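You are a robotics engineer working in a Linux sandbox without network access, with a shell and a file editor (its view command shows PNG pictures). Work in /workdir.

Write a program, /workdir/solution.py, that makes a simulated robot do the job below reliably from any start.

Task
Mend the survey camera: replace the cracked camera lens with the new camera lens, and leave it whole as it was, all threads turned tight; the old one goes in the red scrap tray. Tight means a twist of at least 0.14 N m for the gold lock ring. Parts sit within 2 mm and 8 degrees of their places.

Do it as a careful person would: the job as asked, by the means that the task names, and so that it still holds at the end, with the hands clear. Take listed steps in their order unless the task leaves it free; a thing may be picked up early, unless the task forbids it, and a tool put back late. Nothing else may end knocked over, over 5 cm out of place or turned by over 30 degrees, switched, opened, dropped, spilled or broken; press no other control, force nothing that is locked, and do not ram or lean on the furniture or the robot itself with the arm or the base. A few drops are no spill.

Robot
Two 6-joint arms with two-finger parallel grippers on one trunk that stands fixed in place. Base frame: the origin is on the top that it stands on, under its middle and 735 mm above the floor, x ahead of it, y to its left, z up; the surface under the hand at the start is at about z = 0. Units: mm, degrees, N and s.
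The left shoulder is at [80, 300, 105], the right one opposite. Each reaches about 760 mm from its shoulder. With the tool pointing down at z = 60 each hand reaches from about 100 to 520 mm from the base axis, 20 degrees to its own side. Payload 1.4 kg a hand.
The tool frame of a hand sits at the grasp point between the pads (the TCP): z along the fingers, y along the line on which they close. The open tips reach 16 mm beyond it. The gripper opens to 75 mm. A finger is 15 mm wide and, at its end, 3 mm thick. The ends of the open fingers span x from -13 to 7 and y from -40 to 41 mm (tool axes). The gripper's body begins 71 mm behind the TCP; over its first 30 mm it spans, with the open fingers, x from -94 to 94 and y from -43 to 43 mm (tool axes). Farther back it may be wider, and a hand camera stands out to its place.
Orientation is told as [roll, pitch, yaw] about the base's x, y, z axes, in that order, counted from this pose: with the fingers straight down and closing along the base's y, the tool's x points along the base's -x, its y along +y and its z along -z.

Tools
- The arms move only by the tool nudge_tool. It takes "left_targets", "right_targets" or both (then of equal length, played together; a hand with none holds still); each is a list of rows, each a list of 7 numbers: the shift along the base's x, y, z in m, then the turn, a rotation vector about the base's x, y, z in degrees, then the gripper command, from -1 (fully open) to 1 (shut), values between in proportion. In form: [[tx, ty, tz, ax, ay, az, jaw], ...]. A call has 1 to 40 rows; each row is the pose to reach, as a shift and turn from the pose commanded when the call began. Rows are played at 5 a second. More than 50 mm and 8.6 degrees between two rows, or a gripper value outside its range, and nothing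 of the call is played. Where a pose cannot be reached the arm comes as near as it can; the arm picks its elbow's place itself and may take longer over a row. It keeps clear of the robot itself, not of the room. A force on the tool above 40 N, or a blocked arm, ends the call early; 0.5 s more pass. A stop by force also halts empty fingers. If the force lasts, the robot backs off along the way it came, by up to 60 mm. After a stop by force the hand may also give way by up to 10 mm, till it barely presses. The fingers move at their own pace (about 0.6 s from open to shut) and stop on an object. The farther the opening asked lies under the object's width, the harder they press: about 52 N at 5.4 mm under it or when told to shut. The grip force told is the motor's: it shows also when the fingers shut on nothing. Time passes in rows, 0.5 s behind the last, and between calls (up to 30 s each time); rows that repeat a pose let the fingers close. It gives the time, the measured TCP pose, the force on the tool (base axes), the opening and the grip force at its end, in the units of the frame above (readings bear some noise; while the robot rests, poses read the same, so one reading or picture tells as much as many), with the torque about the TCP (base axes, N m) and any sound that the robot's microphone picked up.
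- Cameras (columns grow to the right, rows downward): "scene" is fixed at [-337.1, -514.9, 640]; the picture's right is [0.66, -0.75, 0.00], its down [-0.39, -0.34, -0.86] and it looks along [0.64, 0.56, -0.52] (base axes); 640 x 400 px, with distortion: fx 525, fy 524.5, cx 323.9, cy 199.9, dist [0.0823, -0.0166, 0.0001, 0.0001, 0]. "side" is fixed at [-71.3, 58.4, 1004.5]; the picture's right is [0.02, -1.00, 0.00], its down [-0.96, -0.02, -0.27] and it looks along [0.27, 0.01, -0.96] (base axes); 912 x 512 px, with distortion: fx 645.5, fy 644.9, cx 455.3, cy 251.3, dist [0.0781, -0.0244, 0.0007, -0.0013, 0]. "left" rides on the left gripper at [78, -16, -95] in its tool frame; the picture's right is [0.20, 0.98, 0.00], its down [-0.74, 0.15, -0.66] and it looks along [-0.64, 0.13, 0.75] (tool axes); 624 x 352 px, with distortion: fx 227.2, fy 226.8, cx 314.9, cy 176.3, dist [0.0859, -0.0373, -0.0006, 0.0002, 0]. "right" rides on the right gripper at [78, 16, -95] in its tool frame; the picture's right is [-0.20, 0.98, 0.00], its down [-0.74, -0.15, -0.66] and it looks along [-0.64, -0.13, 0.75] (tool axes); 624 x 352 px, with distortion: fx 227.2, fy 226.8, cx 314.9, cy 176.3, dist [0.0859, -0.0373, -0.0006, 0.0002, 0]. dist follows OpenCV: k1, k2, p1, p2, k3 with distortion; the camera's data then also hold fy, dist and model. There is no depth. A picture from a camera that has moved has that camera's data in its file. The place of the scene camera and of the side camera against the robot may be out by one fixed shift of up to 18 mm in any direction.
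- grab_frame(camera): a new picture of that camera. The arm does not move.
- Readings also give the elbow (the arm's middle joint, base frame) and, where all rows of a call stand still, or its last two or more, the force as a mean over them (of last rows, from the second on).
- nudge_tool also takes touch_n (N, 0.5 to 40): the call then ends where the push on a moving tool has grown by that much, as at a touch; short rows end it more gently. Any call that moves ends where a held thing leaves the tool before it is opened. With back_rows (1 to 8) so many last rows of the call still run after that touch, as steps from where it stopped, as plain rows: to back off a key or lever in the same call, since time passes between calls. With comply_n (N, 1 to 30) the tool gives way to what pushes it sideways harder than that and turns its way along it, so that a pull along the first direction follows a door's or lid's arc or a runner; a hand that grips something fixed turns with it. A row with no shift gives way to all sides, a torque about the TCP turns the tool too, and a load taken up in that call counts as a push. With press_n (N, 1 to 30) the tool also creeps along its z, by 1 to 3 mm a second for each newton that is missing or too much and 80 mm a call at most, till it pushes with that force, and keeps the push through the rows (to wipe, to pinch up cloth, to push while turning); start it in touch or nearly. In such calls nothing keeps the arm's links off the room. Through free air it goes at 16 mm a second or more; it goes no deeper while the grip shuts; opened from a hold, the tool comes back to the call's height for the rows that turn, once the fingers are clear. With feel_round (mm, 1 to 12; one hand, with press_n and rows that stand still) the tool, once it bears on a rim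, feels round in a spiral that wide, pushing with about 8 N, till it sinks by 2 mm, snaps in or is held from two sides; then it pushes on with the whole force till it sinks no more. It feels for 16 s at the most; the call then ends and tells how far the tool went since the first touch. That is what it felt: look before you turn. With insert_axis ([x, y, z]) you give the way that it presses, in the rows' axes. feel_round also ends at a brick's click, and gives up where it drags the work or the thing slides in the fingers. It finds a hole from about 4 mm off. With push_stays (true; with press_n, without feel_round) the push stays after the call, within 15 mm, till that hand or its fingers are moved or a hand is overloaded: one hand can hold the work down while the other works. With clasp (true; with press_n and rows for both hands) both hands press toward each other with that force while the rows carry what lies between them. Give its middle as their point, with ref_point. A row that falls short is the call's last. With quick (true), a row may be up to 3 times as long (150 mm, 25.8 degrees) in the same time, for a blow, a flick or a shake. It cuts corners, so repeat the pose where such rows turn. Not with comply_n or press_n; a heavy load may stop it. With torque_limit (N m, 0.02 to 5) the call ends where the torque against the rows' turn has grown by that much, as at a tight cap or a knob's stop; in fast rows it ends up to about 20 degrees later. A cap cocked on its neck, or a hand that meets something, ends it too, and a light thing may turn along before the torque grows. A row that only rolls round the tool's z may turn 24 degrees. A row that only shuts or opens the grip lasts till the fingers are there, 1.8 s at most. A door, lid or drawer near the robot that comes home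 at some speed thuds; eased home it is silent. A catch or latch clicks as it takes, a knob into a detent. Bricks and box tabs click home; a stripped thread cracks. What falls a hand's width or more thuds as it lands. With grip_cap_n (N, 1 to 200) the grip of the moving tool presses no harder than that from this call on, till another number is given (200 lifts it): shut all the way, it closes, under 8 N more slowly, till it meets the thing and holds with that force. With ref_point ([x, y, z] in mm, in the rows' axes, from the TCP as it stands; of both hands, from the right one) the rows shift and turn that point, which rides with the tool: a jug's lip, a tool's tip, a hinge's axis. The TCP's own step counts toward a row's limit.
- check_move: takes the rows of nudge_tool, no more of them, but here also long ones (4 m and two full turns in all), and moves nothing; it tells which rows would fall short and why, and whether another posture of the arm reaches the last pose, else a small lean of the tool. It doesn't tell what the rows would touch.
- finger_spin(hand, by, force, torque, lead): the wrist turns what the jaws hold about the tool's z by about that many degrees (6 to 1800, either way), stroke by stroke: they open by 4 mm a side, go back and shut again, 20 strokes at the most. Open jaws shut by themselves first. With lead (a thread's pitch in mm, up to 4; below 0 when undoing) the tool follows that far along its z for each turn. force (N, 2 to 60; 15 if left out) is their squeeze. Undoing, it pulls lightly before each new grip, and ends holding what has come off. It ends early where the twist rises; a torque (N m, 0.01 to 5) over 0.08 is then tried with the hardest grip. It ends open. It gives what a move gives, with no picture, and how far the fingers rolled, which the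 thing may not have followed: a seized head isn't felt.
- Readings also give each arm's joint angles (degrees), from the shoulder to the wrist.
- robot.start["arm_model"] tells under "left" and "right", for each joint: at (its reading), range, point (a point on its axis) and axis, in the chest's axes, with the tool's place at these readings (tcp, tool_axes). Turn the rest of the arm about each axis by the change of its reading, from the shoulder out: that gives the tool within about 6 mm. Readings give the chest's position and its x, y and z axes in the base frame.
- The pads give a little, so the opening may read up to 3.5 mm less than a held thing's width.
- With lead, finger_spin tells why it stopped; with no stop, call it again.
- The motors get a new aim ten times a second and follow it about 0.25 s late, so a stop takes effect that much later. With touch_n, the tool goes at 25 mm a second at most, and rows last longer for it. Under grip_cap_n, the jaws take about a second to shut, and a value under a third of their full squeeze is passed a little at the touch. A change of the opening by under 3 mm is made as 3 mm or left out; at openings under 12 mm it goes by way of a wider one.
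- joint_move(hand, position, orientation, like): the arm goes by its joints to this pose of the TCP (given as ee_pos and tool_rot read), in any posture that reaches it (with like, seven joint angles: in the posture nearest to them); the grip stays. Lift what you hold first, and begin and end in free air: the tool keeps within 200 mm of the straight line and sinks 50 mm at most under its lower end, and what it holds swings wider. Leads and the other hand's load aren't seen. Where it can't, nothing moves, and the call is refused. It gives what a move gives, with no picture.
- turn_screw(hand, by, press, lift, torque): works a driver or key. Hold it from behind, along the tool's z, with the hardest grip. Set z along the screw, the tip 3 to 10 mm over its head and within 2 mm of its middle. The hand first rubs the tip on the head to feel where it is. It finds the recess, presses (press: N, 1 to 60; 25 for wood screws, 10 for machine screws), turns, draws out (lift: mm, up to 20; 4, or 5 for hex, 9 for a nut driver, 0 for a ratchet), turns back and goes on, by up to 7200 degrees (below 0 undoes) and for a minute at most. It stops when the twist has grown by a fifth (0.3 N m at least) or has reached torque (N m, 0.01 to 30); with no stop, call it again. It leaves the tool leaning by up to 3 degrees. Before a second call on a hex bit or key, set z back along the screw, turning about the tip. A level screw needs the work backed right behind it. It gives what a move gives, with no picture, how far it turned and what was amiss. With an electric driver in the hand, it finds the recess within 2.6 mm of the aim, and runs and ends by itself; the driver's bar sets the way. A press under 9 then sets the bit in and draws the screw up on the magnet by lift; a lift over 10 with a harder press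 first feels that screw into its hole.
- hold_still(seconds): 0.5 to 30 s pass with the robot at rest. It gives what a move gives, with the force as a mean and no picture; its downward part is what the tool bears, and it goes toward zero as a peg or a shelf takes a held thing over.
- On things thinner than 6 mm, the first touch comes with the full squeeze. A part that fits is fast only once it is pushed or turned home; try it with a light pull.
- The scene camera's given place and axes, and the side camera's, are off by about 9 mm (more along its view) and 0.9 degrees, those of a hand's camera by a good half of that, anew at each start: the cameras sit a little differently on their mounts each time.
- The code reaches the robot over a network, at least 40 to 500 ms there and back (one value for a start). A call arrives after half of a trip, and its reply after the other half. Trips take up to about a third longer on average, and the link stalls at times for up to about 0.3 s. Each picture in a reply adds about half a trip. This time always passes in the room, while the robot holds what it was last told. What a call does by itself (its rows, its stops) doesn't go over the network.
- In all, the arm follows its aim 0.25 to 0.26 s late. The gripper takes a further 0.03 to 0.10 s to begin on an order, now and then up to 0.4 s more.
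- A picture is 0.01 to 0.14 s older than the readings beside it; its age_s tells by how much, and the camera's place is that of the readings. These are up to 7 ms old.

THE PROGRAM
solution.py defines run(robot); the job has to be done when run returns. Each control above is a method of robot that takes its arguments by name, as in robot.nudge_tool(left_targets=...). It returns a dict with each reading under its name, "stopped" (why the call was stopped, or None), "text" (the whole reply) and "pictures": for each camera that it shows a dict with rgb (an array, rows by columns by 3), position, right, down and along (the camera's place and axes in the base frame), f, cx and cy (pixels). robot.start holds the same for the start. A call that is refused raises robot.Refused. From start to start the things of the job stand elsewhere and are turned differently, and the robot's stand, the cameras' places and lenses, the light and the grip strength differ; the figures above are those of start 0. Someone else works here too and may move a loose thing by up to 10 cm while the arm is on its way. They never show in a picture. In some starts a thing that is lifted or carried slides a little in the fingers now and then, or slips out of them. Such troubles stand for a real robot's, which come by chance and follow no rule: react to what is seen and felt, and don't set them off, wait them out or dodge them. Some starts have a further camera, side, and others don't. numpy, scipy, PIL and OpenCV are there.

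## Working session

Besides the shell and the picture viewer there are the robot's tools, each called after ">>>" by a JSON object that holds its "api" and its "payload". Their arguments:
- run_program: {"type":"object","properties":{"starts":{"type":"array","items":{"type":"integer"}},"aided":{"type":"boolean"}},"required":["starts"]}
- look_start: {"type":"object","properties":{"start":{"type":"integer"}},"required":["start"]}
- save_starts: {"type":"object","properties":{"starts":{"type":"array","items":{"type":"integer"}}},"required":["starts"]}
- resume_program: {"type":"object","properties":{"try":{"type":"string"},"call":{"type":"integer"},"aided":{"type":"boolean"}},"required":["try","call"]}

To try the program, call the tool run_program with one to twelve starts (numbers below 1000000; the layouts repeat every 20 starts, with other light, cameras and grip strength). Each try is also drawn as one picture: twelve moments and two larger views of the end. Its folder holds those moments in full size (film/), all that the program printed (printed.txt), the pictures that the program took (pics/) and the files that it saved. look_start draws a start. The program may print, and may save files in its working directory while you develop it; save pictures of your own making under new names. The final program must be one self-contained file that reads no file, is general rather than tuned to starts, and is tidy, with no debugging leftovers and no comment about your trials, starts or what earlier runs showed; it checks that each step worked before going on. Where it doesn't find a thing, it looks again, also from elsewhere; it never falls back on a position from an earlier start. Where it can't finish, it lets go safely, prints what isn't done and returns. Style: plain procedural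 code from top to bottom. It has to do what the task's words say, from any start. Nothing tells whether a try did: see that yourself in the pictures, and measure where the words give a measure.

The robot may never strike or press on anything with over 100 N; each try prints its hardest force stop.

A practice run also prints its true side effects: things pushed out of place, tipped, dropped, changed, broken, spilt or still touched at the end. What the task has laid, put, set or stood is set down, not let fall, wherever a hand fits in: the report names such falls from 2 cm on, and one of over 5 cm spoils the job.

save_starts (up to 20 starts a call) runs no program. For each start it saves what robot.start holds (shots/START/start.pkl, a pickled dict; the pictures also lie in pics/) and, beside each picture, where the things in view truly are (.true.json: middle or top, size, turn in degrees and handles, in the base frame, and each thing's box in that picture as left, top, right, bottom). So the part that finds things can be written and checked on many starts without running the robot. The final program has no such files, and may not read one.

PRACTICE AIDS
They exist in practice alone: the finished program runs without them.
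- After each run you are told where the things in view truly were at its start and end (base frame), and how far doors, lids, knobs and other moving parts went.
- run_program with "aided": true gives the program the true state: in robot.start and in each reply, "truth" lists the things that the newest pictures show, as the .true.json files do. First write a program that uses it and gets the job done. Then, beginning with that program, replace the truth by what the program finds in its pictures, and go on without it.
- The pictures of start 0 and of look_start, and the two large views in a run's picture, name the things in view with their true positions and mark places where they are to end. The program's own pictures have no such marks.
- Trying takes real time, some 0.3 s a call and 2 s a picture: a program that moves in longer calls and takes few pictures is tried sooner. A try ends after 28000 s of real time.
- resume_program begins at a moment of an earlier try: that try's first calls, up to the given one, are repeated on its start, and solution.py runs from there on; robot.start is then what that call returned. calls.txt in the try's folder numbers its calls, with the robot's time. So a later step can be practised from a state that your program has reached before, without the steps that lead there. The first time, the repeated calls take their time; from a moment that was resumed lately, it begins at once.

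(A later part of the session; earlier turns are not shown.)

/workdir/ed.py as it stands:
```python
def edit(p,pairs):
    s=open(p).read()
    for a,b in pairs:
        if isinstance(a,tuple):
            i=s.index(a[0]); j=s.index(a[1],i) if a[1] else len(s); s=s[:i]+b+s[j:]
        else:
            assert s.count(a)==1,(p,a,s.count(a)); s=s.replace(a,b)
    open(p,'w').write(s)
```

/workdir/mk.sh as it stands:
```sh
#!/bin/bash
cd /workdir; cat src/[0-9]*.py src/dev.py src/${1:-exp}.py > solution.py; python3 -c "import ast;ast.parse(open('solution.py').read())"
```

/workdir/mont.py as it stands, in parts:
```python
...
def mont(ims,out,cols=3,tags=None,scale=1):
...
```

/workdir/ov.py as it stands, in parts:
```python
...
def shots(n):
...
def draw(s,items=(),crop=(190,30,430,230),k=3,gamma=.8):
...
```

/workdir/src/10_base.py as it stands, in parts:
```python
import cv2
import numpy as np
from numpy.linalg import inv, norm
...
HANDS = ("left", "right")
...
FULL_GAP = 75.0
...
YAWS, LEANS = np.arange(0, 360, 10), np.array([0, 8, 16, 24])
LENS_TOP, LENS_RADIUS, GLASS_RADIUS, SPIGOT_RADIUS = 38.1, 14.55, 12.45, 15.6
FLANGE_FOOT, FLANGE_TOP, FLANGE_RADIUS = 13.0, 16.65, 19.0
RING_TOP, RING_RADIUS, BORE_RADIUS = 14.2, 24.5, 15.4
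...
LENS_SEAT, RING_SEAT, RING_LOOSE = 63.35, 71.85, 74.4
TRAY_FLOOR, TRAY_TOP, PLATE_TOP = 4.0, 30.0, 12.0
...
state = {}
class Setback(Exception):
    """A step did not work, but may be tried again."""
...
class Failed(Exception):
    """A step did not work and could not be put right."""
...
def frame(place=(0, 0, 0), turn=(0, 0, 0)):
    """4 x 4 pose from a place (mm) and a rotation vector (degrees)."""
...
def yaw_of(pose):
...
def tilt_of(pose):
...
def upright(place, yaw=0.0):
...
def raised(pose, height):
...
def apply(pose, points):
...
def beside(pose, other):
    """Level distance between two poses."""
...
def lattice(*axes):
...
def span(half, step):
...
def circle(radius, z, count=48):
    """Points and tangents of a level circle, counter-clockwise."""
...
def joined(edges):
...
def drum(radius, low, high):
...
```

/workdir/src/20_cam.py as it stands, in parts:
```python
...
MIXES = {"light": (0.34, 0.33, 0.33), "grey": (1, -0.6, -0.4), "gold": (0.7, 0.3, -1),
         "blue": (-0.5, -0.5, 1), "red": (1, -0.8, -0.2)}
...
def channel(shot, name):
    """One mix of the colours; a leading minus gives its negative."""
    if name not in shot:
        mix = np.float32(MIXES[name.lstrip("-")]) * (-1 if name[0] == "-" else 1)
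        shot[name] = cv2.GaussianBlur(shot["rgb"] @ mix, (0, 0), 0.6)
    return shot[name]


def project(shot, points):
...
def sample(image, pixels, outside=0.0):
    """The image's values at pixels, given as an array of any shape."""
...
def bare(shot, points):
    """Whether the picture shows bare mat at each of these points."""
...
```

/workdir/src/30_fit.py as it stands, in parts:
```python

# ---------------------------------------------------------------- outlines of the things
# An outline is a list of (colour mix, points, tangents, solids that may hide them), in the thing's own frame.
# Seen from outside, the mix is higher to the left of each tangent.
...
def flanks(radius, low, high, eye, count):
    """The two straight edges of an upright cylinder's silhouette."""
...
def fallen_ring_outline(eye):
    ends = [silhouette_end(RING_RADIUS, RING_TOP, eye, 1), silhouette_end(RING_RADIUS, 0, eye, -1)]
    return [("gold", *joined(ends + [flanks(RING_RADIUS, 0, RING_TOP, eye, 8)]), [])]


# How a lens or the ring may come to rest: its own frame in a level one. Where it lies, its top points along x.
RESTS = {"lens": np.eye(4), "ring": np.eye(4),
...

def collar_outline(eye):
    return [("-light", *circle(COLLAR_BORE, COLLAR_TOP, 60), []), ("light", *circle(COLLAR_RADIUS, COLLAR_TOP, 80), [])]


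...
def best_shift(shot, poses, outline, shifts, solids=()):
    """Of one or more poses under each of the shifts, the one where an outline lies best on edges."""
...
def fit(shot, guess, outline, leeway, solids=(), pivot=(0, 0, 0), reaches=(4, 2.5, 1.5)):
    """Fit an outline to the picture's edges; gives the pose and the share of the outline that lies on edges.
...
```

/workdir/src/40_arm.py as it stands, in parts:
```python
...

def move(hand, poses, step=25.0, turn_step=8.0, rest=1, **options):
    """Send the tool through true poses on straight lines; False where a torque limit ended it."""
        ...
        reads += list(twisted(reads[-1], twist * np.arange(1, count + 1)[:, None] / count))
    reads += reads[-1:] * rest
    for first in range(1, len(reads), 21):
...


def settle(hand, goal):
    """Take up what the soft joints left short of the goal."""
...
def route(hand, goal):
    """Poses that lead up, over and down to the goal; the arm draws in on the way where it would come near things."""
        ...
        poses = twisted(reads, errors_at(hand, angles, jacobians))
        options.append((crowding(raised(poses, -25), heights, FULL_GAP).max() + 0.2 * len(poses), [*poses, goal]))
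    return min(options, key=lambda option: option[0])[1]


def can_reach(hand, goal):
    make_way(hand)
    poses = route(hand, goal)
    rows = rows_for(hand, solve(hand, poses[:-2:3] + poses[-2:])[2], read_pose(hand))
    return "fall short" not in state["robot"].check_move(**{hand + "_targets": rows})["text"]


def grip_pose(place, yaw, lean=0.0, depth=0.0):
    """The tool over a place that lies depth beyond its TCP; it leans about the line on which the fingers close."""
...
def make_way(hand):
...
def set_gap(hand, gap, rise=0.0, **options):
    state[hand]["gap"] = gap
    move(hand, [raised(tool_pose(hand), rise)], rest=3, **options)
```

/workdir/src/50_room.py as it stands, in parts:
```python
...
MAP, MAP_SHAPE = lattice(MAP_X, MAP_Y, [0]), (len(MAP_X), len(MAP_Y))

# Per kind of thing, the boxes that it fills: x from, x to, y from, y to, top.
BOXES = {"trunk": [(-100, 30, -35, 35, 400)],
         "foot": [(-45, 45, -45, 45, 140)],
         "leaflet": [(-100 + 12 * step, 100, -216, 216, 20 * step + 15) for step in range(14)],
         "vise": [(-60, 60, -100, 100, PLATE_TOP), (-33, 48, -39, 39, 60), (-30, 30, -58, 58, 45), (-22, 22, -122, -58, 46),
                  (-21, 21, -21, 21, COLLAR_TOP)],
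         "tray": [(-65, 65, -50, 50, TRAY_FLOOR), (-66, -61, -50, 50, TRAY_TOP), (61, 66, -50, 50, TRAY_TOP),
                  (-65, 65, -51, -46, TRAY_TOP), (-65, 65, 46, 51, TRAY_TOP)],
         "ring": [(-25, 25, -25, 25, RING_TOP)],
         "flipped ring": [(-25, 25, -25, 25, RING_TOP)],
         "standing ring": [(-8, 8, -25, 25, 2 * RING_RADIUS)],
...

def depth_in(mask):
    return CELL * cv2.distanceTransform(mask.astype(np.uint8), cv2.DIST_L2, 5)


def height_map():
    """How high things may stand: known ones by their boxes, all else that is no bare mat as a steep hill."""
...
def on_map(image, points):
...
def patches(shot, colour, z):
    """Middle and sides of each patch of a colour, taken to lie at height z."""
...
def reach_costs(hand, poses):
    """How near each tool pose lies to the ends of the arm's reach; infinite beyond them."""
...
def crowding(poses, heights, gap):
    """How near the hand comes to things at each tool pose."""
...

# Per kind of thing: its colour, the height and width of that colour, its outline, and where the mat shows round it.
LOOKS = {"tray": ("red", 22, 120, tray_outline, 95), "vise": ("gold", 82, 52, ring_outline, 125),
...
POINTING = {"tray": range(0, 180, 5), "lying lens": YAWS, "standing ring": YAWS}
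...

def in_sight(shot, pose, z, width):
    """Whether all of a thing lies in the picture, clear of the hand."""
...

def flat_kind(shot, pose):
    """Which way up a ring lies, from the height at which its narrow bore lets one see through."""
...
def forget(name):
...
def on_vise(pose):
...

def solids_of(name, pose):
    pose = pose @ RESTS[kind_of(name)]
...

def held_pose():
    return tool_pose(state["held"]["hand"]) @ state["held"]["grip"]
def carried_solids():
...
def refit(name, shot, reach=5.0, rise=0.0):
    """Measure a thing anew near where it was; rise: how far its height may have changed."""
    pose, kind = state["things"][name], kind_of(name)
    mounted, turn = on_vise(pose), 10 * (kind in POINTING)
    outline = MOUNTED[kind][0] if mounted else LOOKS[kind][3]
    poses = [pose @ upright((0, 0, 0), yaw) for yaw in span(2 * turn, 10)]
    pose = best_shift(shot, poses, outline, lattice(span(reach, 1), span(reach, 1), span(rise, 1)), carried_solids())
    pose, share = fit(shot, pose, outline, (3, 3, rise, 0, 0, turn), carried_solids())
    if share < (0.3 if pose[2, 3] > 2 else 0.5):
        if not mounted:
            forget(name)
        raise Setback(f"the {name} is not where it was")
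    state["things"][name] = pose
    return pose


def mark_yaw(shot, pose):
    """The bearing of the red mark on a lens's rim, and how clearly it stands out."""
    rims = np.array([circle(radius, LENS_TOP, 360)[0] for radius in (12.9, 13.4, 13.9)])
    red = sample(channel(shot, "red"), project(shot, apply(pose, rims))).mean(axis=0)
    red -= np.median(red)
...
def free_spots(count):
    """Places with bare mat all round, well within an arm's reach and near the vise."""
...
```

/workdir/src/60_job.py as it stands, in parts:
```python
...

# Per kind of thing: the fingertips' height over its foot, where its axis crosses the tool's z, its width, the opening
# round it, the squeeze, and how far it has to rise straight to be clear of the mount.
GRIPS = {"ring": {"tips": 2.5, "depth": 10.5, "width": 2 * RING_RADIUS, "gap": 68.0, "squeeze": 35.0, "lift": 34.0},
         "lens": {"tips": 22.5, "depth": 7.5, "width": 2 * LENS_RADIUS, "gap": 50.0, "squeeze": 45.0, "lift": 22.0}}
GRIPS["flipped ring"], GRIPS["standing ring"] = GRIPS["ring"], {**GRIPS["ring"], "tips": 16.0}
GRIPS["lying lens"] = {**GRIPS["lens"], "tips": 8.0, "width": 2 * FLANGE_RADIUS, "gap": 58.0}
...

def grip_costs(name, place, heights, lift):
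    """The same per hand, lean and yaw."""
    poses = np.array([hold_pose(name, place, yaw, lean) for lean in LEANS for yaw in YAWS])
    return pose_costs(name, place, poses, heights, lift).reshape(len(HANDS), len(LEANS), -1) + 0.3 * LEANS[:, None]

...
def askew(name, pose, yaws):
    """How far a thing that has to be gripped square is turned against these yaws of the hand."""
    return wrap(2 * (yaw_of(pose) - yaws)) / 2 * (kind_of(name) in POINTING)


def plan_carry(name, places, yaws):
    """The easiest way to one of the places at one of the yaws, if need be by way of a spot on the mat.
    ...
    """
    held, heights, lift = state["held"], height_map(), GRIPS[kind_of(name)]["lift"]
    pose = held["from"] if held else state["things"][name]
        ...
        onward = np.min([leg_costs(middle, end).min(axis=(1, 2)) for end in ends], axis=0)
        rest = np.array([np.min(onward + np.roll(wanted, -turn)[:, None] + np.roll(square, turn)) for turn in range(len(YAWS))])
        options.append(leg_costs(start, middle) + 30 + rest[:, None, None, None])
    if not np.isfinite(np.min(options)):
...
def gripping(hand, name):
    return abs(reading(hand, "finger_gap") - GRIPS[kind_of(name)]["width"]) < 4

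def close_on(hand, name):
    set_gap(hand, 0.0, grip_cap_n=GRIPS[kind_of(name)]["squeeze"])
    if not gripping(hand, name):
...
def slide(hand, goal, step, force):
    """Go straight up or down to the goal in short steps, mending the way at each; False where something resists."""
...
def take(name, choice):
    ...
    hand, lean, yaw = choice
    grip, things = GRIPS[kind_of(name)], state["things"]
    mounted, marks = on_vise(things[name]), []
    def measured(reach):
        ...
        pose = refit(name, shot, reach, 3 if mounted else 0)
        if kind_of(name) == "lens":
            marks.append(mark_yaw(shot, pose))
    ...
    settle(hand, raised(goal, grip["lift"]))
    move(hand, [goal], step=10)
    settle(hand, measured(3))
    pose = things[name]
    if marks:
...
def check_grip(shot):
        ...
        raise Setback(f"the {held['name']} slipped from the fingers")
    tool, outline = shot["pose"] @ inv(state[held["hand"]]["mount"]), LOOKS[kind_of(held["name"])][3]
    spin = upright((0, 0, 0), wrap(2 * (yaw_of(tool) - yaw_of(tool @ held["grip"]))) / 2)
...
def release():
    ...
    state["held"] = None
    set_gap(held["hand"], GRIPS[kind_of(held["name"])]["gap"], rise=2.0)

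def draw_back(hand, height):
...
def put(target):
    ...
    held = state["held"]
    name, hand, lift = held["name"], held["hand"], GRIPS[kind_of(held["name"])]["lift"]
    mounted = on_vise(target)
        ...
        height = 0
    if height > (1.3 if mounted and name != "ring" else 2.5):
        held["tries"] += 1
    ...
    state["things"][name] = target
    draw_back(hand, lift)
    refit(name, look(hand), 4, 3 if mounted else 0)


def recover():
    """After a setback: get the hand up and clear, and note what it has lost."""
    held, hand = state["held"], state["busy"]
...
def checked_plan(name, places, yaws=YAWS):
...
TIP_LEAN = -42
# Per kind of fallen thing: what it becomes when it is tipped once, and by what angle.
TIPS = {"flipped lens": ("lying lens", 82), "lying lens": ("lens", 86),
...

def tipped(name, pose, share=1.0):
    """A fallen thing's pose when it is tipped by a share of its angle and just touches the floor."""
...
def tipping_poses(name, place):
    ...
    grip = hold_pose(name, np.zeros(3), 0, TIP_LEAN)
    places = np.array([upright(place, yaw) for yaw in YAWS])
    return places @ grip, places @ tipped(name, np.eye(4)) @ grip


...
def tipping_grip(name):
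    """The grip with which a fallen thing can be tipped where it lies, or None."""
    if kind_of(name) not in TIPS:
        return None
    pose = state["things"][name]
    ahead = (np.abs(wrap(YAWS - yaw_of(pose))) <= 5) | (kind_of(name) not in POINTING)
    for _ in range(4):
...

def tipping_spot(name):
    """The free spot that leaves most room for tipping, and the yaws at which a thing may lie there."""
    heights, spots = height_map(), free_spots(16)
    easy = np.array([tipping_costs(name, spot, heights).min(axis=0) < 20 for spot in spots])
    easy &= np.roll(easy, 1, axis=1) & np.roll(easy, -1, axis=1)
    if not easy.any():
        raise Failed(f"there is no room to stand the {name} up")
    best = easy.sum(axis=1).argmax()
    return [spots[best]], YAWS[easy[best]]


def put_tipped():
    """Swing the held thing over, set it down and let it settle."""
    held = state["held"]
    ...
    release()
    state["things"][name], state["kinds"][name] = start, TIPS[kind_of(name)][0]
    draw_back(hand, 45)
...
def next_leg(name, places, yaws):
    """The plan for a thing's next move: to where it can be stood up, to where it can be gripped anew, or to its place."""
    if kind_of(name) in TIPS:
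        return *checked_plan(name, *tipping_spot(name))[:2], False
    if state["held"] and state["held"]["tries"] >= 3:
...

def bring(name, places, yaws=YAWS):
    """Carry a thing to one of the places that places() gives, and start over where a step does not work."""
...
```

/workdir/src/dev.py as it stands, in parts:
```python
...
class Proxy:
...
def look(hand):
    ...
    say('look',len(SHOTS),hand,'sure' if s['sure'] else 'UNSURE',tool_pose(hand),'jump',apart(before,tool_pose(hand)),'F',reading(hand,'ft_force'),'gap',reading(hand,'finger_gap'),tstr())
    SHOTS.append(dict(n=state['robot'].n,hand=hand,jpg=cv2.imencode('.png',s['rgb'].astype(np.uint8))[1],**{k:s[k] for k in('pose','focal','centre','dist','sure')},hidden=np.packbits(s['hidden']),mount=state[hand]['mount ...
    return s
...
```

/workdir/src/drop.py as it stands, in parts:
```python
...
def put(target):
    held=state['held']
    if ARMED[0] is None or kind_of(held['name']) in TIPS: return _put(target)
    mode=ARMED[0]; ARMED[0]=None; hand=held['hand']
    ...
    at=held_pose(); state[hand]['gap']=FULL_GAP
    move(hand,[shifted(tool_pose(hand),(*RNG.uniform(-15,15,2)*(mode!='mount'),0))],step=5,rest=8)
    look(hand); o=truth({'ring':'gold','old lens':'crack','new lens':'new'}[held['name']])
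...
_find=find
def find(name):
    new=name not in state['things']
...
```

```bash
cd /workdir && mkdir -p old/src4 && cp src/*.py old/src4/ && cat ov.py t17.py t18.py && ls runs | tail -12 && grep -n "DROP" runs/020_*/log.txt | cut -c1-200
```

```text
import sys,pickle,glob
src=''.join(open(f).read() for f in sorted(glob.glob('/workdir/src/[0-9]*.py')))
exec(src)
from mont import mont
np.set_printoptions(suppress=True,precision=2,linewidth=220)
def pstr(P): return '%s rot %s'%(P[:3,3],Rotation.from_matrix(P[:3,:3]).as_euler('xyz',degrees=True))
def rdir(n): return glob.glob('/workdir/runs/%03d_*'%n)[0] if isinstance(n,int) else n
def shots(n):
    S=pickle.load(open(rdir(n)+'/shots.pkl','rb'))
    for s in S:
        if 'jpg' in s: s['rgb']=cv2.imdecode(s['jpg'],1)
        s['u8']=s['rgb']; s['rgb']=s['rgb'].astype(np.float32); s['hidden']=np.unpackbits(s['hidden'])[:s['rgb'].shape[0]*s['rgb'].shape[1]].reshape(s['rgb'].shape[:2])
    return S
def draw(s,items=(),crop=(190,30,430,230),k=3,gamma=.8):
    x0,y0,x1,y1=crop
    im=cv2.resize((255*(s['rgb'][y0:y1,x0:x1,::-1]/255)**gamma).astype(np.uint8),None,fx=k,fy=k,interpolation=cv2.INTER_CUBIC)
    for it in items:
        for mix,P,px,N in visible_edges(s,*it):
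            for u in px: cv2.circle(im,tuple(np.round((u-[x0,y0]+.5)*k-.5).astype(int)),1,(0,0,255) if mix[0]!='-' else (0,255,0),-1)
    return im
from ov import *
import time
def setup(s,name):
    state.clear(); state.update(things={k:v for k,v in s['things'].items() if k!=name},kinds={},lost={name:np.eye(4)},held=None)
def tr(s,name):
    for o in s['truth'] or []:
        if o['name'].startswith({'ring':'gold','old lens':'crack','new lens':'new'}[name]): return o
def show(r,name,idx):
    S=shots(r)
    for i in idx:
        if i>=len(S): break
        s=S[i]; setup(s,name); t=time.time(); F=sightings(name,s); o=tr(s,name)
        print(r[5:],i,o and (o['tilt'],int(norm(s['pose'][:3,3]-o['centre']))),[(k,round(float(a),2),o and int(norm(p[:2,3]-o['centre'][:2])),int(yaw_of(p))) for a,p,k in sorted(F,key=lambda f:-f[0])[:4]],'%.1fs'%(time.time()-t))
if __name__=='__main__':
    show('runs/019_start20','new lens',range(30,46))
    show('runs/019_start21','old lens',range(26,40))
    show('runs/018_start15','ring',range(18,26))
from t17 import *
ims=[];tags=[]
def add(r,name,i,k=0,kind=None):
    s=shots(r)[i]; setup(s,name); F=sorted(sightings(name,s),key=lambda f:-f[0]); F=[f for f in F if kind in(None,f[2])]; a,p,kind=F[k]
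    o=LOOKS[kind][3] if p[2,3]<30 else MOUNTED[kind][0]
    u=np.clip(project(s,p[:3,3]+[0,0,12]).astype(int),50,[574,302]); ims.append(draw(s,[(p,o)],crop=(u[0]-50,u[1]-50,u[0]+50,u[1]+50),k=4)); tags.append('%s %d %s'%(r[-2:],i,kind))
for i in(23,24,25): add('runs/018_start15','ring',i,kind='flipped ring')
add('runs/019_start20','new lens',36)
add('runs/019_start20','new lens',40)
add('runs/019_start21','old lens',30)
add('runs/019_start21','old lens',32)
add('runs/019_start21','old lens',32,1)
mont(ims,'v/a.png',4,tags)
019_start23
019_start24
019_start25
019_start26
019_start27
019_start28
019_start29
019_start30
019_start8
020_start15
020_start20
020_start21
runs/020_start15/log.txt:77:  46   DROP <[198.6  51.5 108.6] y-18.7 t33.8> gold[230, 0, 79] y-90 t0 crack[230, 0, 83] y-90 t0 new[67, 92, 19] y-149 t103
runs/020_start20/log.txt:102:  65   DROP <[ 90.8 -87.  106.3] y-78.2 t35.5> gold[230, 100, 79] y-90 t0 crack[230, 100, 83] y-90 t0 new[98, -90, 20] y8 t0
runs/020_start20/log.txt:201: 129   DROP <[326.7 330.1 103.4] y30.8 t9.1> gold[230, 100, 79] y-90 t0 crack[230, 100, 83] y-90 t0 new[344, 323, 20] y122 t0
runs/020_start20/log.txt:400: 288   DROP <[289.2 164.2 124.4] y5.4 t23.8> gold[295, 163, 17] y143 t26 crack[230, 100, 83] y-90 t0 new[258, 478, 20] y153 t0
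runs/020_start21/log.txt:69:  41   DROP <[229.1 172.2  99.4] y-94.0 t33.8> gold[280, 50, 79] y-90 t0 crack[280, 50, 83] y-90 t0 new[230, 179, 20] y-7 t0
runs/020_start21/log.txt:166: 100   DROP <[124.6  -4.3 108.3] y-129.7 t8.0> gold[280, 50, 79] y-90 t0 crack[280, 50, 83] y-90 t0 new[105, -8, 20] y-40 t0
runs/020_start21/log.txt:369: 265   DROP <[261.4  68.8 129.3] y1.5 t11.5> gold[206, 86, 15] y15 t161 crack[280, 50, 83] y-90 t0 new[297, 419, 20] y70 t0
```

```bash
cd /workdir && cat > e1.py <<'EOF'
from ed import edit
edit('src/30_fit.py', [(("# How a lens or the ring may come to rest", "def collar_outline"), '''def tilted_outline(sort, tilt):
    """The outline of a lens or the ring that has fallen over, in its level frame."""
    if (sort, tilt) == ("ring", 180):
        return flipped_ring_outline
    pose, outline = rest(sort, tilt), fallen_ring_outline if sort == "ring" else fallen_lens_outline
    return lambda eye: [(mix, apply(pose, points), tangents @ pose[:3, :3].T, [apply(pose, solid) for solid in solids])
                        for mix, points, tangents, solids in outline(apply(inv(pose), eye))]


'''),
("# ---------------------------------------------------------------- outlines of the things\n", '''# ---------------------------------------------------------------- how loose things rest
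# A thing's kind is its sort and its tilt. Its pose is that of a level frame under its waist; its top tilts toward x.

SOLIDS = {"ring": [drum(RING_RADIUS, 0, RING_TOP)],
          "lens": [drum(SPIGOT_RADIUS, 0, FLANGE_FOOT), drum(FLANGE_RADIUS, FLANGE_FOOT, FLANGE_TOP),
                   drum(LENS_RADIUS, FLANGE_TOP, LENS_TOP)]}
WAISTS = {"ring": RING_TOP / 2, "lens": (FLANGE_FOOT + FLANGE_TOP) / 2}
# The tilts at which a thing rests by itself, and those to try where it has something to lean on.
STABLE = {"ring": (0, 90, 180), "lens": (0, 103, 180)}
LEANING = {"ring": (22, 45, 68), "lens": (22, 48, 75, 130, 156)}


def sort_of(name):
    return name.split()[-1]


def kind_of(name):
    return sort_of(name), state["tilts"].get(name, 0)


def fallen(name):
    return kind_of(name)[1] > 0


def leaning(sort, tilt):
    return tilt not in STABLE.get(sort, (0,))


def pointing(sort, tilt):
    """Whether a kind's outline changes with its yaw."""
    return sort == "tray" or 0 < tilt < 180


def rest(sort, tilt):
    """A thing's own frame in its level one."""
    pose = frame(turn=(0, tilt, 0)) @ frame((0, 0, -WAISTS[sort]))
    return raised(pose, -apply(pose, np.vstack(SOLIDS[sort]))[:, 2].min())


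def waist(sort, tilt):
    return apply(rest(sort, tilt), (0, 0, WAISTS[sort]))


def solids_of(name, pose):
    return [apply(pose @ rest(*kind_of(name)), solid) for solid in SOLIDS[sort_of(name)]]


# ---------------------------------------------------------------- outlines of the things
'''),
])
edit('src/40_arm.py', [
("kinds={}", "tilts={}"),
("def move(hand, poses, step=25.0, turn_step=8.0, rest=1, **options):", "def move(hand, poses, step=25.0, turn_step=8.0, wait=1, **options):"),
("reads += reads[-1:] * rest", "reads += reads[-1:] * wait"),
("rest=3, **options", "wait=3, **options"),
("crowding(raised(poses, -25), heights, FULL_GAP).max() + 0.2 * len(poses), [*poses, goal]))", "crowding(raised(poses, -25), heights, FULL_GAP).sum() + len(poses), [*poses, goal]))"),
('''    make_way(hand)
    poses = route(hand, goal)
''', '''    """Whether the way to a pose is clear of things, and the robot says that it can go it."""
    make_way(hand)
    poses = route(hand, goal)
    near = crowding(np.array(poses[:-1]), height_map(), FULL_GAP)
    if near.max() > max(near[0], near[-1]) + 30:
        return False
'''),
])
edit('src/50_room.py', [
("# Per kind of thing, the boxes that it fills", "# Per sort of thing, the boxes that it fills"),
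((''',
         "ring": [(-25, 25, -25, 25, RING_TOP)],''', "def depth_in"), '''}


def boxes_of(name):
    if sort_of(name) in BOXES:
        return BOXES[sort_of(name)]
    points = np.vstack(solids_of(name, np.eye(4)))
    low, high = points.min(axis=0), points.max(axis=0)
    return [(low[0], high[0], low[1], high[1], high[2])]


def known_heights(without=None):
    heights = np.zeros(len(MAP), np.float32)
    for name, pose in state["things"].items():
        near = np.nonzero(np.abs(MAP - pose[:3, 3])[:, :2].max(axis=1) < 250)[0]
        x, y, _ = apply(inv(upright(pose[:3, 3], yaw_of(pose))), MAP[near]).T
        for x0, x1, y0, y1, top in boxes_of(name) * (name != without):
            inside = near[(x >= x0) & (x <= x1) & (y >= y0) & (y <= y1)]
            heights[inside] = np.maximum(heights[inside], pose[2, 3] + top)
    return heights.reshape(MAP_SHAPE)


'''),
(("# Per kind of thing: its colour", "def in_sight"), '''# Per sort of thing: its colour, the height and width of that colour, its outline, and where the mat shows round it.
LOOKS = {"tray": ("red", 22, 120, tray_outline, 95), "vise": ("gold", 82, 52, ring_outline, 125),
         "lens": ("blue", 37, 25, free_lens_outline, 32), "ring": ("gold", 10, 52, free_ring_outline, 38)}
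# Per sort of thing on the mount: its outline and the height at which it rests loose.
MOUNTED = {"lens": (lens_outline, LENS_SEAT), "ring": (ring_outline, RING_LOOSE)}


def looks_of(sort, tilt):
    if not tilt:
        return LOOKS[sort]
    colour, width = ("dark", 40) if sort == "lens" else ("gold", 48)
    return colour, waist(sort, tilt)[2] + 2, width, tilted_outline(sort, tilt), 38


def floor_for(name, kind, place):
    """The height of what a fallen thing would rest on at a place; None where it cannot rest in that way."""
    heights = known_heights(name)
    under, around = (on_map(heights, place + lattice(span(reach, 4), span(reach, 4))) for reach in (8, 24))
    if leaning(*kind):
        return around.min() if np.ptp(around) > 6 and under.min() <= TRAY_TOP else None
    return np.median(under) if np.median(under) <= PLATE_TOP else None


def fit_kind(shot, pose, kind, leeway):
    """Fit a thing on the table; gives its pose, its kind and the share on edges. A leaning one's tilt is fitted too."""
    outline, turn = looks_of(*kind)[3], 8 * pointing(*kind)
    if not leaning(*kind):
        pose, share = fit(shot, pose, outline, (leeway, leeway, 0, 0, 0, turn), carried_solids())
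        return pose, kind, share
    pose, share = fit(shot, pose, outline, (leeway, leeway, 5, 0, 8, turn), carried_solids(), waist(*kind), (4, 4, 2.5, 1.5))
    own, middle = pose @ rest(*kind), apply(pose, waist(*kind))
    kind = kind[0], tilt_of(own)
    return upright(middle - waist(*kind), np.degrees(np.arctan2(own[1, 2], own[0, 2]))), kind, share


'''),
(("def flat_kind", "def find(name)"), '''def flat_tilt(shot, pose):
    """Which way up a ring lies, from the height at which its narrow bore lets one see through."""
    low, high = (np.mean([sample(channel(shot, "gold"), project(shot, apply(pose, circle(radius, z)[0]))) for radius in (10, 12, 14)])
                 for z in (1, RING_TOP - 1))
    return 180 if high > low else 0


def sightings_as(name, kind, shot):
    """Where a picture shows a thing as one kind (of the vise: its ring): how well, at what pose and as what kind."""
    colour, z, width, outline, around = looks_of(*kind)
    shifts = lattice(span(0.36 * width, width / 40), span(0.36 * width, width / 40), [0])
    yaws = range(0, 180, 5) if name == "tray" else range(0, 360, 15) if pointing(*kind) else [0]
    lost = name in state["lost"] and kind[0] in SOLIDS
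    for middle, sides in patches(shot, colour, z):
        floor = floor_for(name, kind, middle) if lost else 0.0
        if sides[0] < 0.3 * width or sides[1] > 2 * width or floor is None:
            continue
        place = (*middle, RING_SEAT if name == "vise" else floor)
        pose = best_shift(shot, [upright(place, yaw) for yaw in yaws], outline, shifts, carried_solids())
        pose, fitted, share = fit_kind(shot, pose, kind, 4)
        if lost and not in_sight(shot, pose, z, width) or kind in (("ring", 0), ("ring", 180)) and kind[1] != flat_tilt(shot, pose):
            continue
        free = bare(shot, apply(pose, circle(around, 0)[0]) * [1, 1, 0]).mean()
        if share > 0.55 if floor else share > 0.6 and free > 0.2 and share + free / 2 > 0.85:
            score = share + free / 2 - beside(pose, shot["pose"]) / 1000 - 0.1 * leaning(*kind)
            yield score, raised(pose, -RING_SEAT * (name == "vise")), fitted


def sightings(name, shot):
    """Where a picture shows a thing. A lens or ring that has been lost may rest in any way, or on the mount."""
    sort, things = sort_of(name), state["things"]
    lost = name in state["lost"] and sort in SOLIDS
    tilts = STABLE[sort] + LEANING[sort] if lost else [0]
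    found = [sighting for tilt in tilts for sighting in sightings_as(name, (sort, tilt), shot)]
    if lost:
        outline, seat = MOUNTED[sort]
        pose = best_shift(shot, raised(things["vise"], seat), outline, lattice(span(2, 1), span(2, 1), np.arange(6)))
        pose, share = fit(shot, pose, outline, (2, 2, 3, 0, 0, 0))
        if share > 0.55 and on_vise(pose) and in_sight(shot, pose, *LOOKS[sort][1:3]):
            found.append((share + 0.5, pose, (sort, 0)))
    others = [pose for other, pose in things.items() if other != name and sort_of(other) == sort]
    return [(score, upright(pose[:3, 3], mark_yaw(shot, pose)[0]) if kind == ("lens", 0) else pose, kind)
            for score, pose, kind in found if all(beside(pose, other) > 25 for other in others)]


def note_best(name, found):
    if found:
        _, state["things"][name], (_, state["tilts"][name]) = max(found, key=lambda sighting: sighting[0])
    return bool(found)


'''),
(("def solids_of", "def held_pose"), ""),
(("    pose, kind = state[\"things\"][name], kind_of(name)\n", "def mark_yaw"), '''    pose, kind = state["things"][name], kind_of(name)
    mounted = on_vise(pose)
    outline = MOUNTED[kind[0]][0] if mounted else looks_of(*kind)[3]
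    poses = [pose @ upright((0, 0, 0), yaw) for yaw in span(20 * pointing(*kind), 10)]
    pose = best_shift(shot, poses, outline, lattice(span(reach, 1), span(reach, 1), span(rise, 1)), carried_solids())
    if mounted:
        pose, share = fit(shot, pose, outline, (3, 3, rise, 0, 0, 0), carried_solids())
    else:
        pose, kind, share = fit_kind(shot, pose, kind, 3)
    if share < (0.3 if pose[2, 3] > 2 or leaning(*kind) else 0.5):
        if not mounted:
            forget(name)
        raise Setback(f"the {name} is not where it was")
    state["things"][name], state["tilts"][name] = pose, kind[1]
    return pose


'''),
])
edit('src/60_job.py', [
("# Per kind of thing: the fingertips'", "# Per sort of thing: the fingertips'"),
(('GRIPS["flipped ring"], GRIPS', "def grip_costs"), '''

def grip_of(name):
    """How a thing is gripped; a fallen one by its waist, and over the edge that it may lean on."""
    kind = kind_of(name)
    if not fallen(name):
        return GRIPS[kind[0]]
    width = 2 * (RING_RADIUS if name == "ring" else FLANGE_RADIUS)
    tips = max(waist(*kind)[2] - 10, PLATE_TOP + 1 if leaning(*kind) else 2.5)
    return {**GRIPS[kind[0]], "tips": tips, "width": width, "gap": width + 19}


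def hold_pose(name, place, yaw, lean):
    """The tool's pose when it holds a thing that stands at this place."""
    grip = grip_of(name)
    height = grip["tips"] + 16 - grip["depth"] + 6 * abs(np.sin(np.radians(lean)))
    return grip_pose(place + np.array([0, 0, height]), yaw, lean, grip["depth"])


def pose_costs(name, place, poses, heights, lift):
    """Per hand and tool pose: how awkward it is to hold a thing at a place and to lift it from there."""
    own = (norm(MAP[:, :2] - place[:2], axis=1) < 31).reshape(MAP_SHAPE)
    heights = np.where(own, place[2] - 12 if on_vise(frame(place)) else known_heights(name), heights).astype(np.float32)
    costs = crowding(poses, heights, grip_of(name)["gap"])
    return np.array([costs + np.maximum(reach_costs(hand, poses), reach_costs(hand, raised(poses, lift))) for hand in HANDS])


'''),
("    poses = np.array([hold_pose(name, place, yaw, lean) for lean in LEANS for yaw in YAWS])\n",
 "    places = np.array([upright(place, yaw) for yaw in YAWS])\n    poses = np.vstack([places @ hold_pose(name, np.zeros(3), 0, lean) for lean in LEANS])\n"),
("(kind_of(name) in POINTING)\n\n\ndef plan_carry", "pointing(*kind_of(name))\n\n\ndef plan_carry"),
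('height_map(), GRIPS[kind_of(name)]["lift"]', 'height_map(), grip_of(name)["lift"]'),
('GRIPS[kind_of(name)]["width"]', 'grip_of(name)["width"]'),
('GRIPS[kind_of(name)]["squeeze"]', 'grip_of(name)["squeeze"]'),
('grip, things = GRIPS[kind_of(name)], state', 'grip, things = grip_of(name), state'),
('if kind_of(name) == "lens":', 'if kind_of(name) == ("lens", 0):'),
('''    move(hand, [goal], step=10)
    settle(hand, measured(3))
''', '''    if not fallen(name):
        move(hand, [goal], step=10)
    elif not slide(hand, goal, 4, 12):
        state["refused"].append((hand, goal))
        raise Setback(f"the fingers do not get down round the {name}")
    settle(hand, measured(3))
'''),
('LOOKS[kind_of(held["name"])][3]', 'looks_of(*kind_of(held["name"]))[3]'),
('set_gap(held["hand"], GRIPS[kind_of(held["name"])]["gap"], rise=2.0)', 'set_gap(held["hand"], grip_of(held["name"])["gap"], rise=2.0)'),
('held["hand"], GRIPS[kind_of(held["name"])]["lift"]', 'held["hand"], grip_of(held["name"])["lift"]'),
('if height > (1.3 if mounted and name != "ring" else 2.5):', 'if height > (8 if fallen(name) else 1.3 if mounted and name != "ring" else 2.5):'),
('''    draw_back(hand, lift)
    refit(name, look(hand), 4, 3 if mounted else 0)
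''', '''    draw_back(hand, lift)
    if leaning(*kind_of(name)):
        forget(name)
    else:
        refit(name, look(hand), 4, 3 if mounted else 0)
'''),
(("# Per kind of fallen thing", "def tipped"), '''# Per kind of fallen thing: its tilt after it is tipped once, and the angle by which the hand swings for that.
TIPS = {("lens", 180): (103, 82), ("lens", 103): (0, 86), ("ring", 180): (90, 86), ("ring", 90): (0, 76)}


'''),
('    if kind_of(name) not in TIPS:\n        return None\n', '    if kind_of(name) not in TIPS or name == "old lens":\n        return None\n'),
("(kind_of(name) not in POINTING)", "(not pointing(*kind_of(name)))"),
(("def tipping_spot", "def put_tipped"), '''def tipping_spot(name):
    """The free spot where tipping is easiest, and the yaws at which a thing may lie there."""
    heights, spots = height_map(), free_spots(16)
    costs = np.array([tipping_costs(name, spot, heights).min(axis=0) for spot in spots])
    costs = (costs + np.maximum(np.roll(costs, 1, axis=1), np.roll(costs, -1, axis=1)).clip(0, 60)) / 2
    easy = costs < min(costs.min() + 10, 45)
    if not easy.any():
        raise Failed(f"there is no room to stand the {name} up")
    best = easy.sum(axis=1).argmax()
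    return [spots[best]], YAWS[easy[best]]


'''),
('state["things"][name], state["kinds"][name] = start, TIPS[kind_of(name)][0]', 'state["things"][name], state["tilts"][name] = start, TIPS[kind_of(name)][0]'),
('    if kind_of(name) not in TIPS:\n        forget(name)', '    if not fallen(name):\n        forget(name)'),
(('    if kind_of(name) in TIPS:\n        return *checked', "def bring"), '''    if leaning(*kind_of(name)) or state["held"] and state["held"]["tries"] >= 3:
        return *checked_plan(name, free_spots(6))[:2], False
    if fallen(name) and name != "old lens":
        return *checked_plan(name, *tipping_spot(name))[:2], False
    return checked_plan(name, places(), yaws)


'''),
("        rest = np.array([np.min(onward", "        later = np.array([np.min(onward"),
("+ 30 + rest[:, None, None, None])", "+ 30 + later[:, None, None, None])"),
])
edit('src/dev.py', [("kinds=dict(state['kinds'])", "tilts=dict(state['tilts'])")])
edit('src/drop.py', [("kind_of(held['name']) in TIPS", "fallen(held['name'])"), ("step=5,rest=8", "step=5,wait=8")])
edit('t17.py', [("kinds={}", "tilts={}"), ("[(k,round(float(a),2),o and int(norm(p[:2,3]-o['centre'][:2])),int(yaw_of(p)))", "[(int(k[1]),round(float(a),2),o and int(norm(p[:2,3]-o['centre'][:2])),int(p[2,3]),int(yaw_of(p)))")])
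EOF
python3 e1.py && grep -n "GRIPS\[\|POINTING\|RESTS\|kinds\|LOOKS\[" src/[0-9]*.py | cut -c1-150; grep -n "DROP" -A14 runs/020_start20/log.txt | grep -v "\.move" | tail -12 | cut -c1-120;  grep -n "DROP" -A14 runs/020_start21/log.txt | grep -v "\.move" | tail -10 | cut -c1-120
```

```text
src/50_room.py:136:        return LOOKS[sort]
src/50_room.py:205:        if share > 0.55 and on_vise(pose) and in_sight(shot, pose, *LOOKS[sort][1:3]):
src/60_job.py:15:        return GRIPS[kind[0]]
src/60_job.py:18:    return {**GRIPS[kind[0]], "tips": tips, "width": width, "gap": width + 19}
src/60_job.py:447:    state[hand]["gap"] = GRIPS["ring"]["gap"]
src/60_job.py:475:        set_gap(hand, GRIPS["ring"]["gap"])
src/60_job.py:497:        set_gap(hand, GRIPS["ring"]["gap"], rise=2.0)
400: 288   DROP <[289.2 164.2 124.4] y5.4 t23.8> gold[295, 163, 17] y143 t26 crack[230, 100, 83] y-90 t0 new[258, 478, 2
401- 288   recover
403- 289   find ring
404- 289     view [295.41 151.13]
406- 292       look 53 left sure <[277.4 169.  139.7] y-39.1 t12.5> jump (0.72, 0.24) F [-1.4  1.6 -2.5] gap 74.9 gold[2
407- 292      -> shot
408- 292     note_best ring () -> False
409- 292     view [240. 160.]
411- 295       look 54 left sure <[221.5 177.1 138.8] y-40.8 t12.4> jump (1.03, 0.20) F [2.3 0.5 1.9] gap 74.9 gold[295,
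412- 295      -> shot
413- 295     note_best ring () -> False
414- 295     view [390. 160.]
372- 266   find ring
373- 266     view [271.47  69.24]
375- 269       look 49 left sure <[257.6  78.9 138. ] y-40.7 t11.8> jump (2.03, 0.32) F [ 1.9 -2.4  2.2] gap 74.9 gold[2
376- 269      -> shot
377- 269     note_best ring () -> False
378- 269     view [240.   0.]
380- 272       look 50 left sure <[228.2  23.9 142.1] y-59.0 t12.9> jump (0.56, 0.17) F [-3.8  3.1 -2.2] gap 74.9 gold[2
381- 272      -> shot
382- 272     note_best ring () -> False
383- 272     view [240. 160.]
```

```bash
cd /workdir && cat > t23.py <<'EOF'
from t17 import *
show('runs/020_start20','ring',range(53,60))
show('runs/020_start21','ring',range(49,56))
show('runs/019_start20','new lens',range(33,42))
show('runs/019_start21','old lens',range(26,34))
show('runs/018_start15','ring',range(21,26))
EOF
python3 t23.py
```

```text
020_start20 53 (26, 227) [(26, 1.03, 2, -2, 0), (76, 0.67, 4, -8, -23)] 1.6s
020_start20 54 (26, 258) [(26, 0.93, 3, -3, 0), (72, 0.68, 1, -8, -11)] 1.6s
020_start20 55 (26, 204) [] 0.4s
020_start20 56 (26, 271) [] 1.1s
020_start20 57 (26, 199) [] 0.4s
020_start20 58 (26, 216) [] 0.3s
020_start20 59 (26, 254) [(26, 0.95, 3, -2, 0), (79, 0.61, 3, -6, -22)] 1.7s
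020_start21 49 (161, 203) [] 1.2s
020_start21 50 (161, 202) [] 0.5s
020_start21 51 (161, 251) [(24, 0.76, 9, -7, -147)] 1.6s
020_start21 52 (161, 249) [(71, 0.73, 1, -7, 149), (49, 0.72, 0, -7, 103), (21, 0.69, 5, -2, 93)] 1.4s
020_start21 53 (161, 217) [] 0.4s
020_start21 54 (161, 173) [] 0.2s
020_start21 55 (161, 250) [] 1.4s
019_start20 33 (0, 132) [] 0.8s
019_start20 34 (0, 132) [] 1.0s
019_start20 35 (103, 241) [(103, 1.16, 4, 0, -125)] 4.9s
019_start20 36 (103, 224) [(103, 1.2, 4, 0, -125)] 4.9s
019_start20 37 (103, 219) [] 0.6s
019_start20 38 (103, 308) [] 1.9s
019_start20 39 (103, 177) [] 0.6s
019_start20 40 (103, 177) [] 2.3s
019_start20 41 (103, 286) [(76, 0.18, 159, 4, -62)] 5.5s
019_start21 26 (103, 199) [] 3.8s
019_start21 27 (103, 202) [] 3.4s
019_start21 28 (103, 197) [] 0.8s
019_start21 29 (103, 239) [(103, 0.64, 2, 4, -15)] 1.2s
019_start21 30 (103, 204) [] 1.2s
019_start21 31 (103, 219) [] 1.5s
019_start21 32 (103, 219) [] 4.0s
019_start21 33 (103, 235) [] 1.9s
018_start15 21 (180, 248) [] 0.2s
018_start15 22 (180, 200) [] 0.5s
018_start15 23 (180, 231) [(180, 1.32, 1, 0, 0)] 0.7s
018_start15 24 (180, 166) [(180, 1.24, 0, 0, 0)] 0.4s
018_start15 25 (180, 140) [(180, 1.12, 0, 0, 0)] 0.6s
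```

```bash
cd /workdir && cat > t24.py <<'EOF'
from t17 import *
ims=[];tags=[]
def add(r,name,i,k=0):
    s=shots(r)[i]; setup(s,name); F=sorted(sightings(name,s),key=lambda f:-f[0]); o=tr(s,name)
    it=[]
    if F: a,p,kind=F[k]; it=[(p,looks_of(*kind)[3])]
    u=np.clip(project(s,np.array(o['centre'],float)).astype(int),50,[574,302]); ims.append(draw(s,it,crop=(u[0]-50,u[1]-50,u[0]+50,u[1]+50),k=4)); tags.append('%s %d %s'%(r[-2:],i,F and int(kind[1])))
if __name__=='__main__':
    for i in(53,56): add('runs/020_start20','ring',i)
    for i in(49,51,52,55): add('runs/020_start21','ring',i)
    for i in(40,41): add('runs/019_start20','new lens',i)
    for i in(26,27,32,33): add('runs/019_start21','old lens',i)
    mont(ims,'v/a.png',4,tags)
EOF
python3 t24.py
```

```text
(no output)
```

View /workdir/v/a.png

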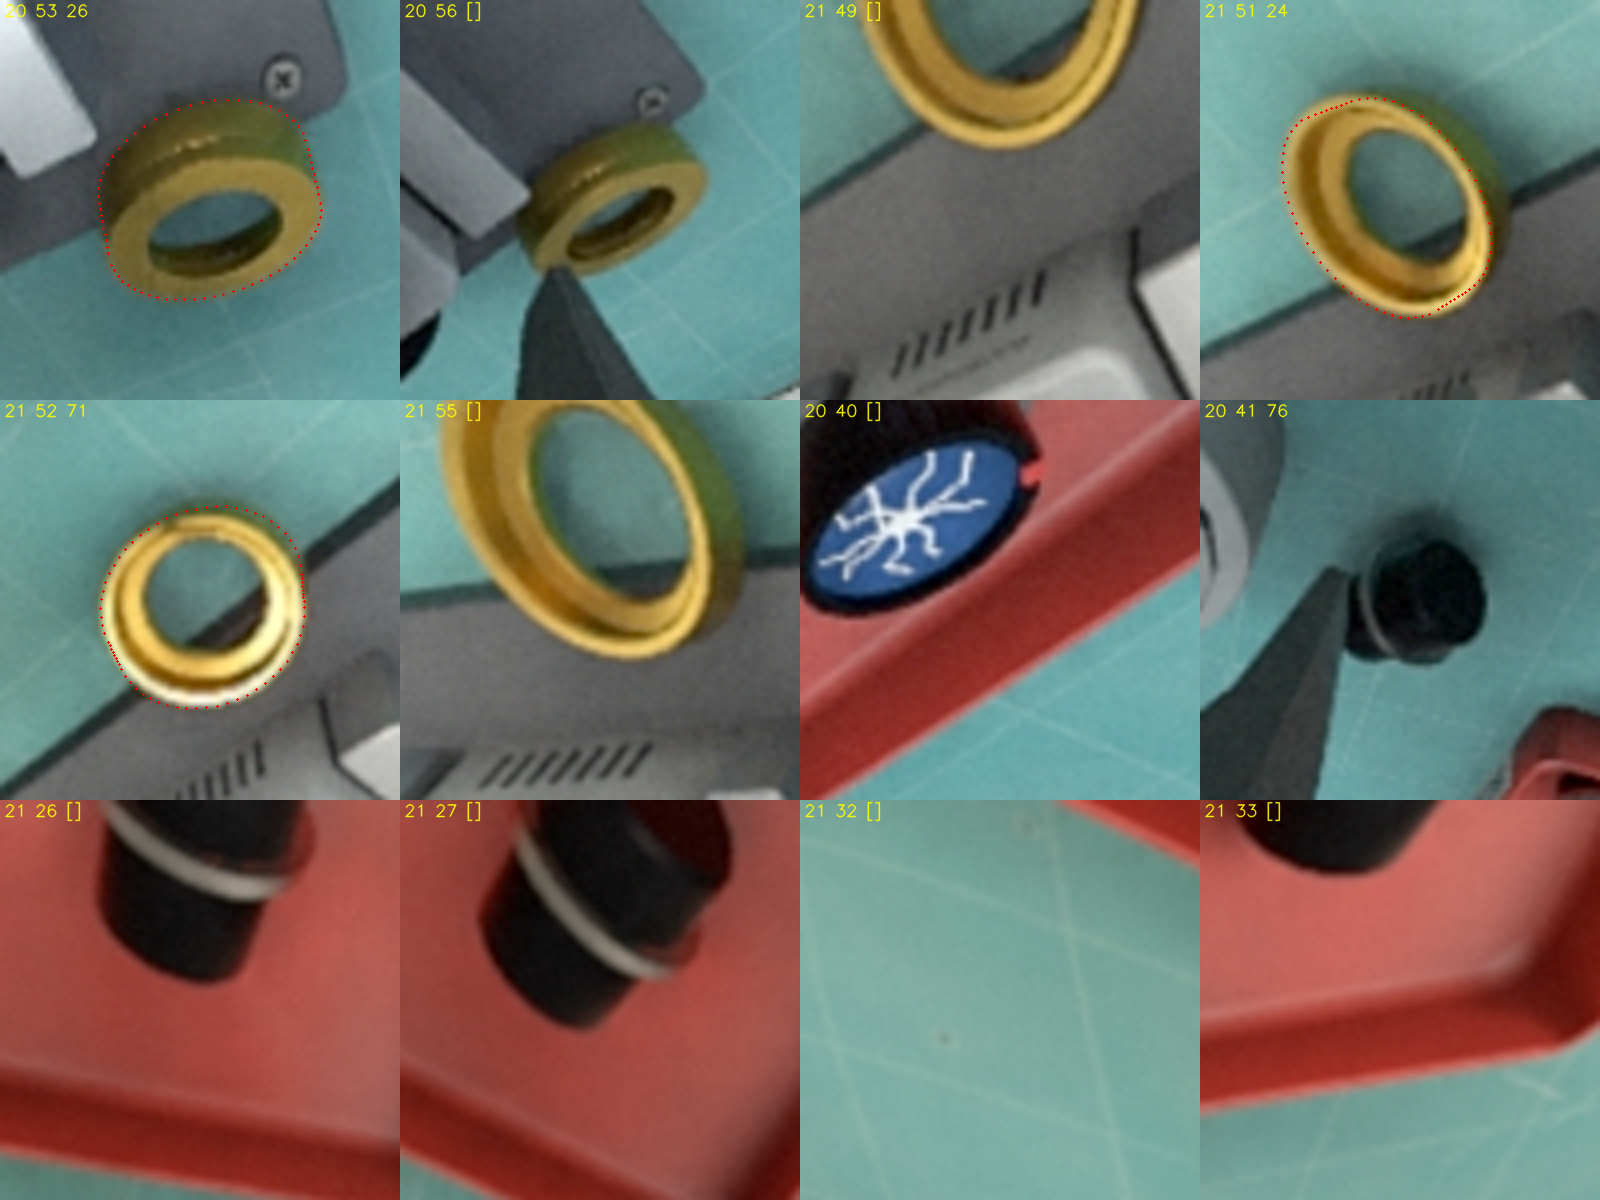

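```bash
cd /workdir && cat > e2.py <<'EOF'
from ed import edit
edit('src/20_cam.py', [
('''    """One mix of the colours; a leading minus gives its negative."""
    if name not in shot:
        mix = np.float32(MIXES[name.lstrip("-")]) * (-1 if name[0] == "-" else 1)
        shot[name] = cv2.GaussianBlur(shot["rgb"] @ mix, (0, 0), 0.6)
''','''    """One mix of the colours; a leading minus gives its negative, and a tint is the same in light and shade."""
    if name not in shot:
        image = shot["rgb"] @ np.float32(MIXES[name.lstrip("-").split()[0]]) * (-1 if name[0] == "-" else 1)
        if name.endswith("tint"):
            image *= 100 / (shot["rgb"].mean(axis=2) + 15)
        shot[name] = cv2.GaussianBlur(image, (0, 0), 0.6)
''')])
edit('src/30_fit.py', [
('''    return [("gold", *joined(ends + [flanks(RING_RADIUS, 0, RING_TOP, eye, 8)]), [])]''','''    return [("gold tint", *joined(ends + [flanks(RING_RADIUS, 0, RING_TOP, eye, 8)]), [])]''')])
edit('src/50_room.py', [
('''    yaws = range(0, 180, 5) if name == "tray" else range(0, 360, 15) if pointing(*kind) else [0]
''','''    sectors = [range(0, 180, 5)] if name == "tray" else np.arange(0, 360, 15).reshape(4, -1) if pointing(*kind) else [[0]]
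'''),
('''    for middle, sides in patches(shot, colour, z):
        floor = floor_for''','''    for (middle, sides), yaws in product(patches(shot, colour, z), sectors):
        floor = floor_for'''),
])
edit('src/10_base.py', [("import cv2\n", "from itertools import product\n\nimport cv2\n")])
EOF
python3 e2.py; cat > t23.py <<'EOF'
from t17 import *
show('runs/020_start20','ring',(53,54,59))
show('runs/020_start21','ring',(51,52))
show('runs/019_start20','new lens',(35,36,41))
show('runs/019_start21','old lens',(29,))
def two(r,name,i,j):
    S=shots(r); setup(S[i],name); o=tr(S[i],name); F=[]
    for a,b in((S[i],S[j]),(S[j],S[i])):
        for sc,p,k in sightings(name,a): F.append((round(sc+fit_kind(b,p,k,2)[2],2),int(k[1]),int(norm(p[:2,3]-o['centre'][:2])),int(p[2,3]),int(yaw_of(p))))
    print(r,i,j,[tuple(map(float,f)) for f in sorted(F)[::-1][:5]])
two('runs/020_start20','ring',53,59); two('runs/020_start21','ring',51,52)
EOF
python3 t23.py
```

```text
020_start20 53 (26, 227) [(25, 1.04, 3, -3, 0), (25, 1.02, 3, -3, 0)] 2.6s
020_start20 54 (26, 258) [(25, 0.87, 5, -4, 0), (25, 0.87, 5, -4, 0), (27, 0.71, 5, -5, -1)] 2.5s
020_start20 59 (26, 254) [(26, 0.86, 3, -3, 0), (26, 0.85, 3, -3, 0), (27, 0.66, 4, -4, -3)] 3.0s
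020_start21 51 (161, 251) [(25, 0.76, 1, 1, -175), (90, 0.73, 6, 0, -88), (90, 0.73, 6, 0, 91), (77, 0.66, 3, -6, 82)] 2.6s
020_start21 52 (161, 249) [(48, 0.88, 0, -5, 166), (74, 0.83, 7, 0, 142), (15, 0.8, 2, 0, -98), (28, 0.8, 6, 8, -89)] 2.2s
019_start20 35 (103, 241) [(103, 1.16, 4, 0, -125)] 9.1s
019_start20 36 (103, 224) [(103, 1.2, 4, 0, -125)] 9.5s
019_start20 41 (103, 286) [(76, 0.18, 159, 4, -62)] 11.4s
019_start21 29 (103, 239) [(103, 0.64, 2, 4, -15), (103, 0.62, 2, 4, -15)] 2.7s
runs/020_start20 53 59 [(1.92, 25.0, 3.0, -3.0, 0.0), (1.9, 25.0, 3.0, -3.0, 0.0), (1.83, 26.0, 3.0, -3.0, 0.0), (1.81, 26.0, 3.0, -3.0, 0.0), (1.64, 27.0, 4.0, -4.0, -3.0)]
runs/020_start21 51 52 [(1.63, 48.0, 0.0, -5.0, 166.0), (1.46, 25.0, 1.0, 1.0, -175.0), (1.44, 38.0, 5.0, 5.0, -168.0), (1.43, 15.0, 2.0, 0.0, -98.0), (1.39, 41.0, 0.0, -3.0, 72.0)]
```

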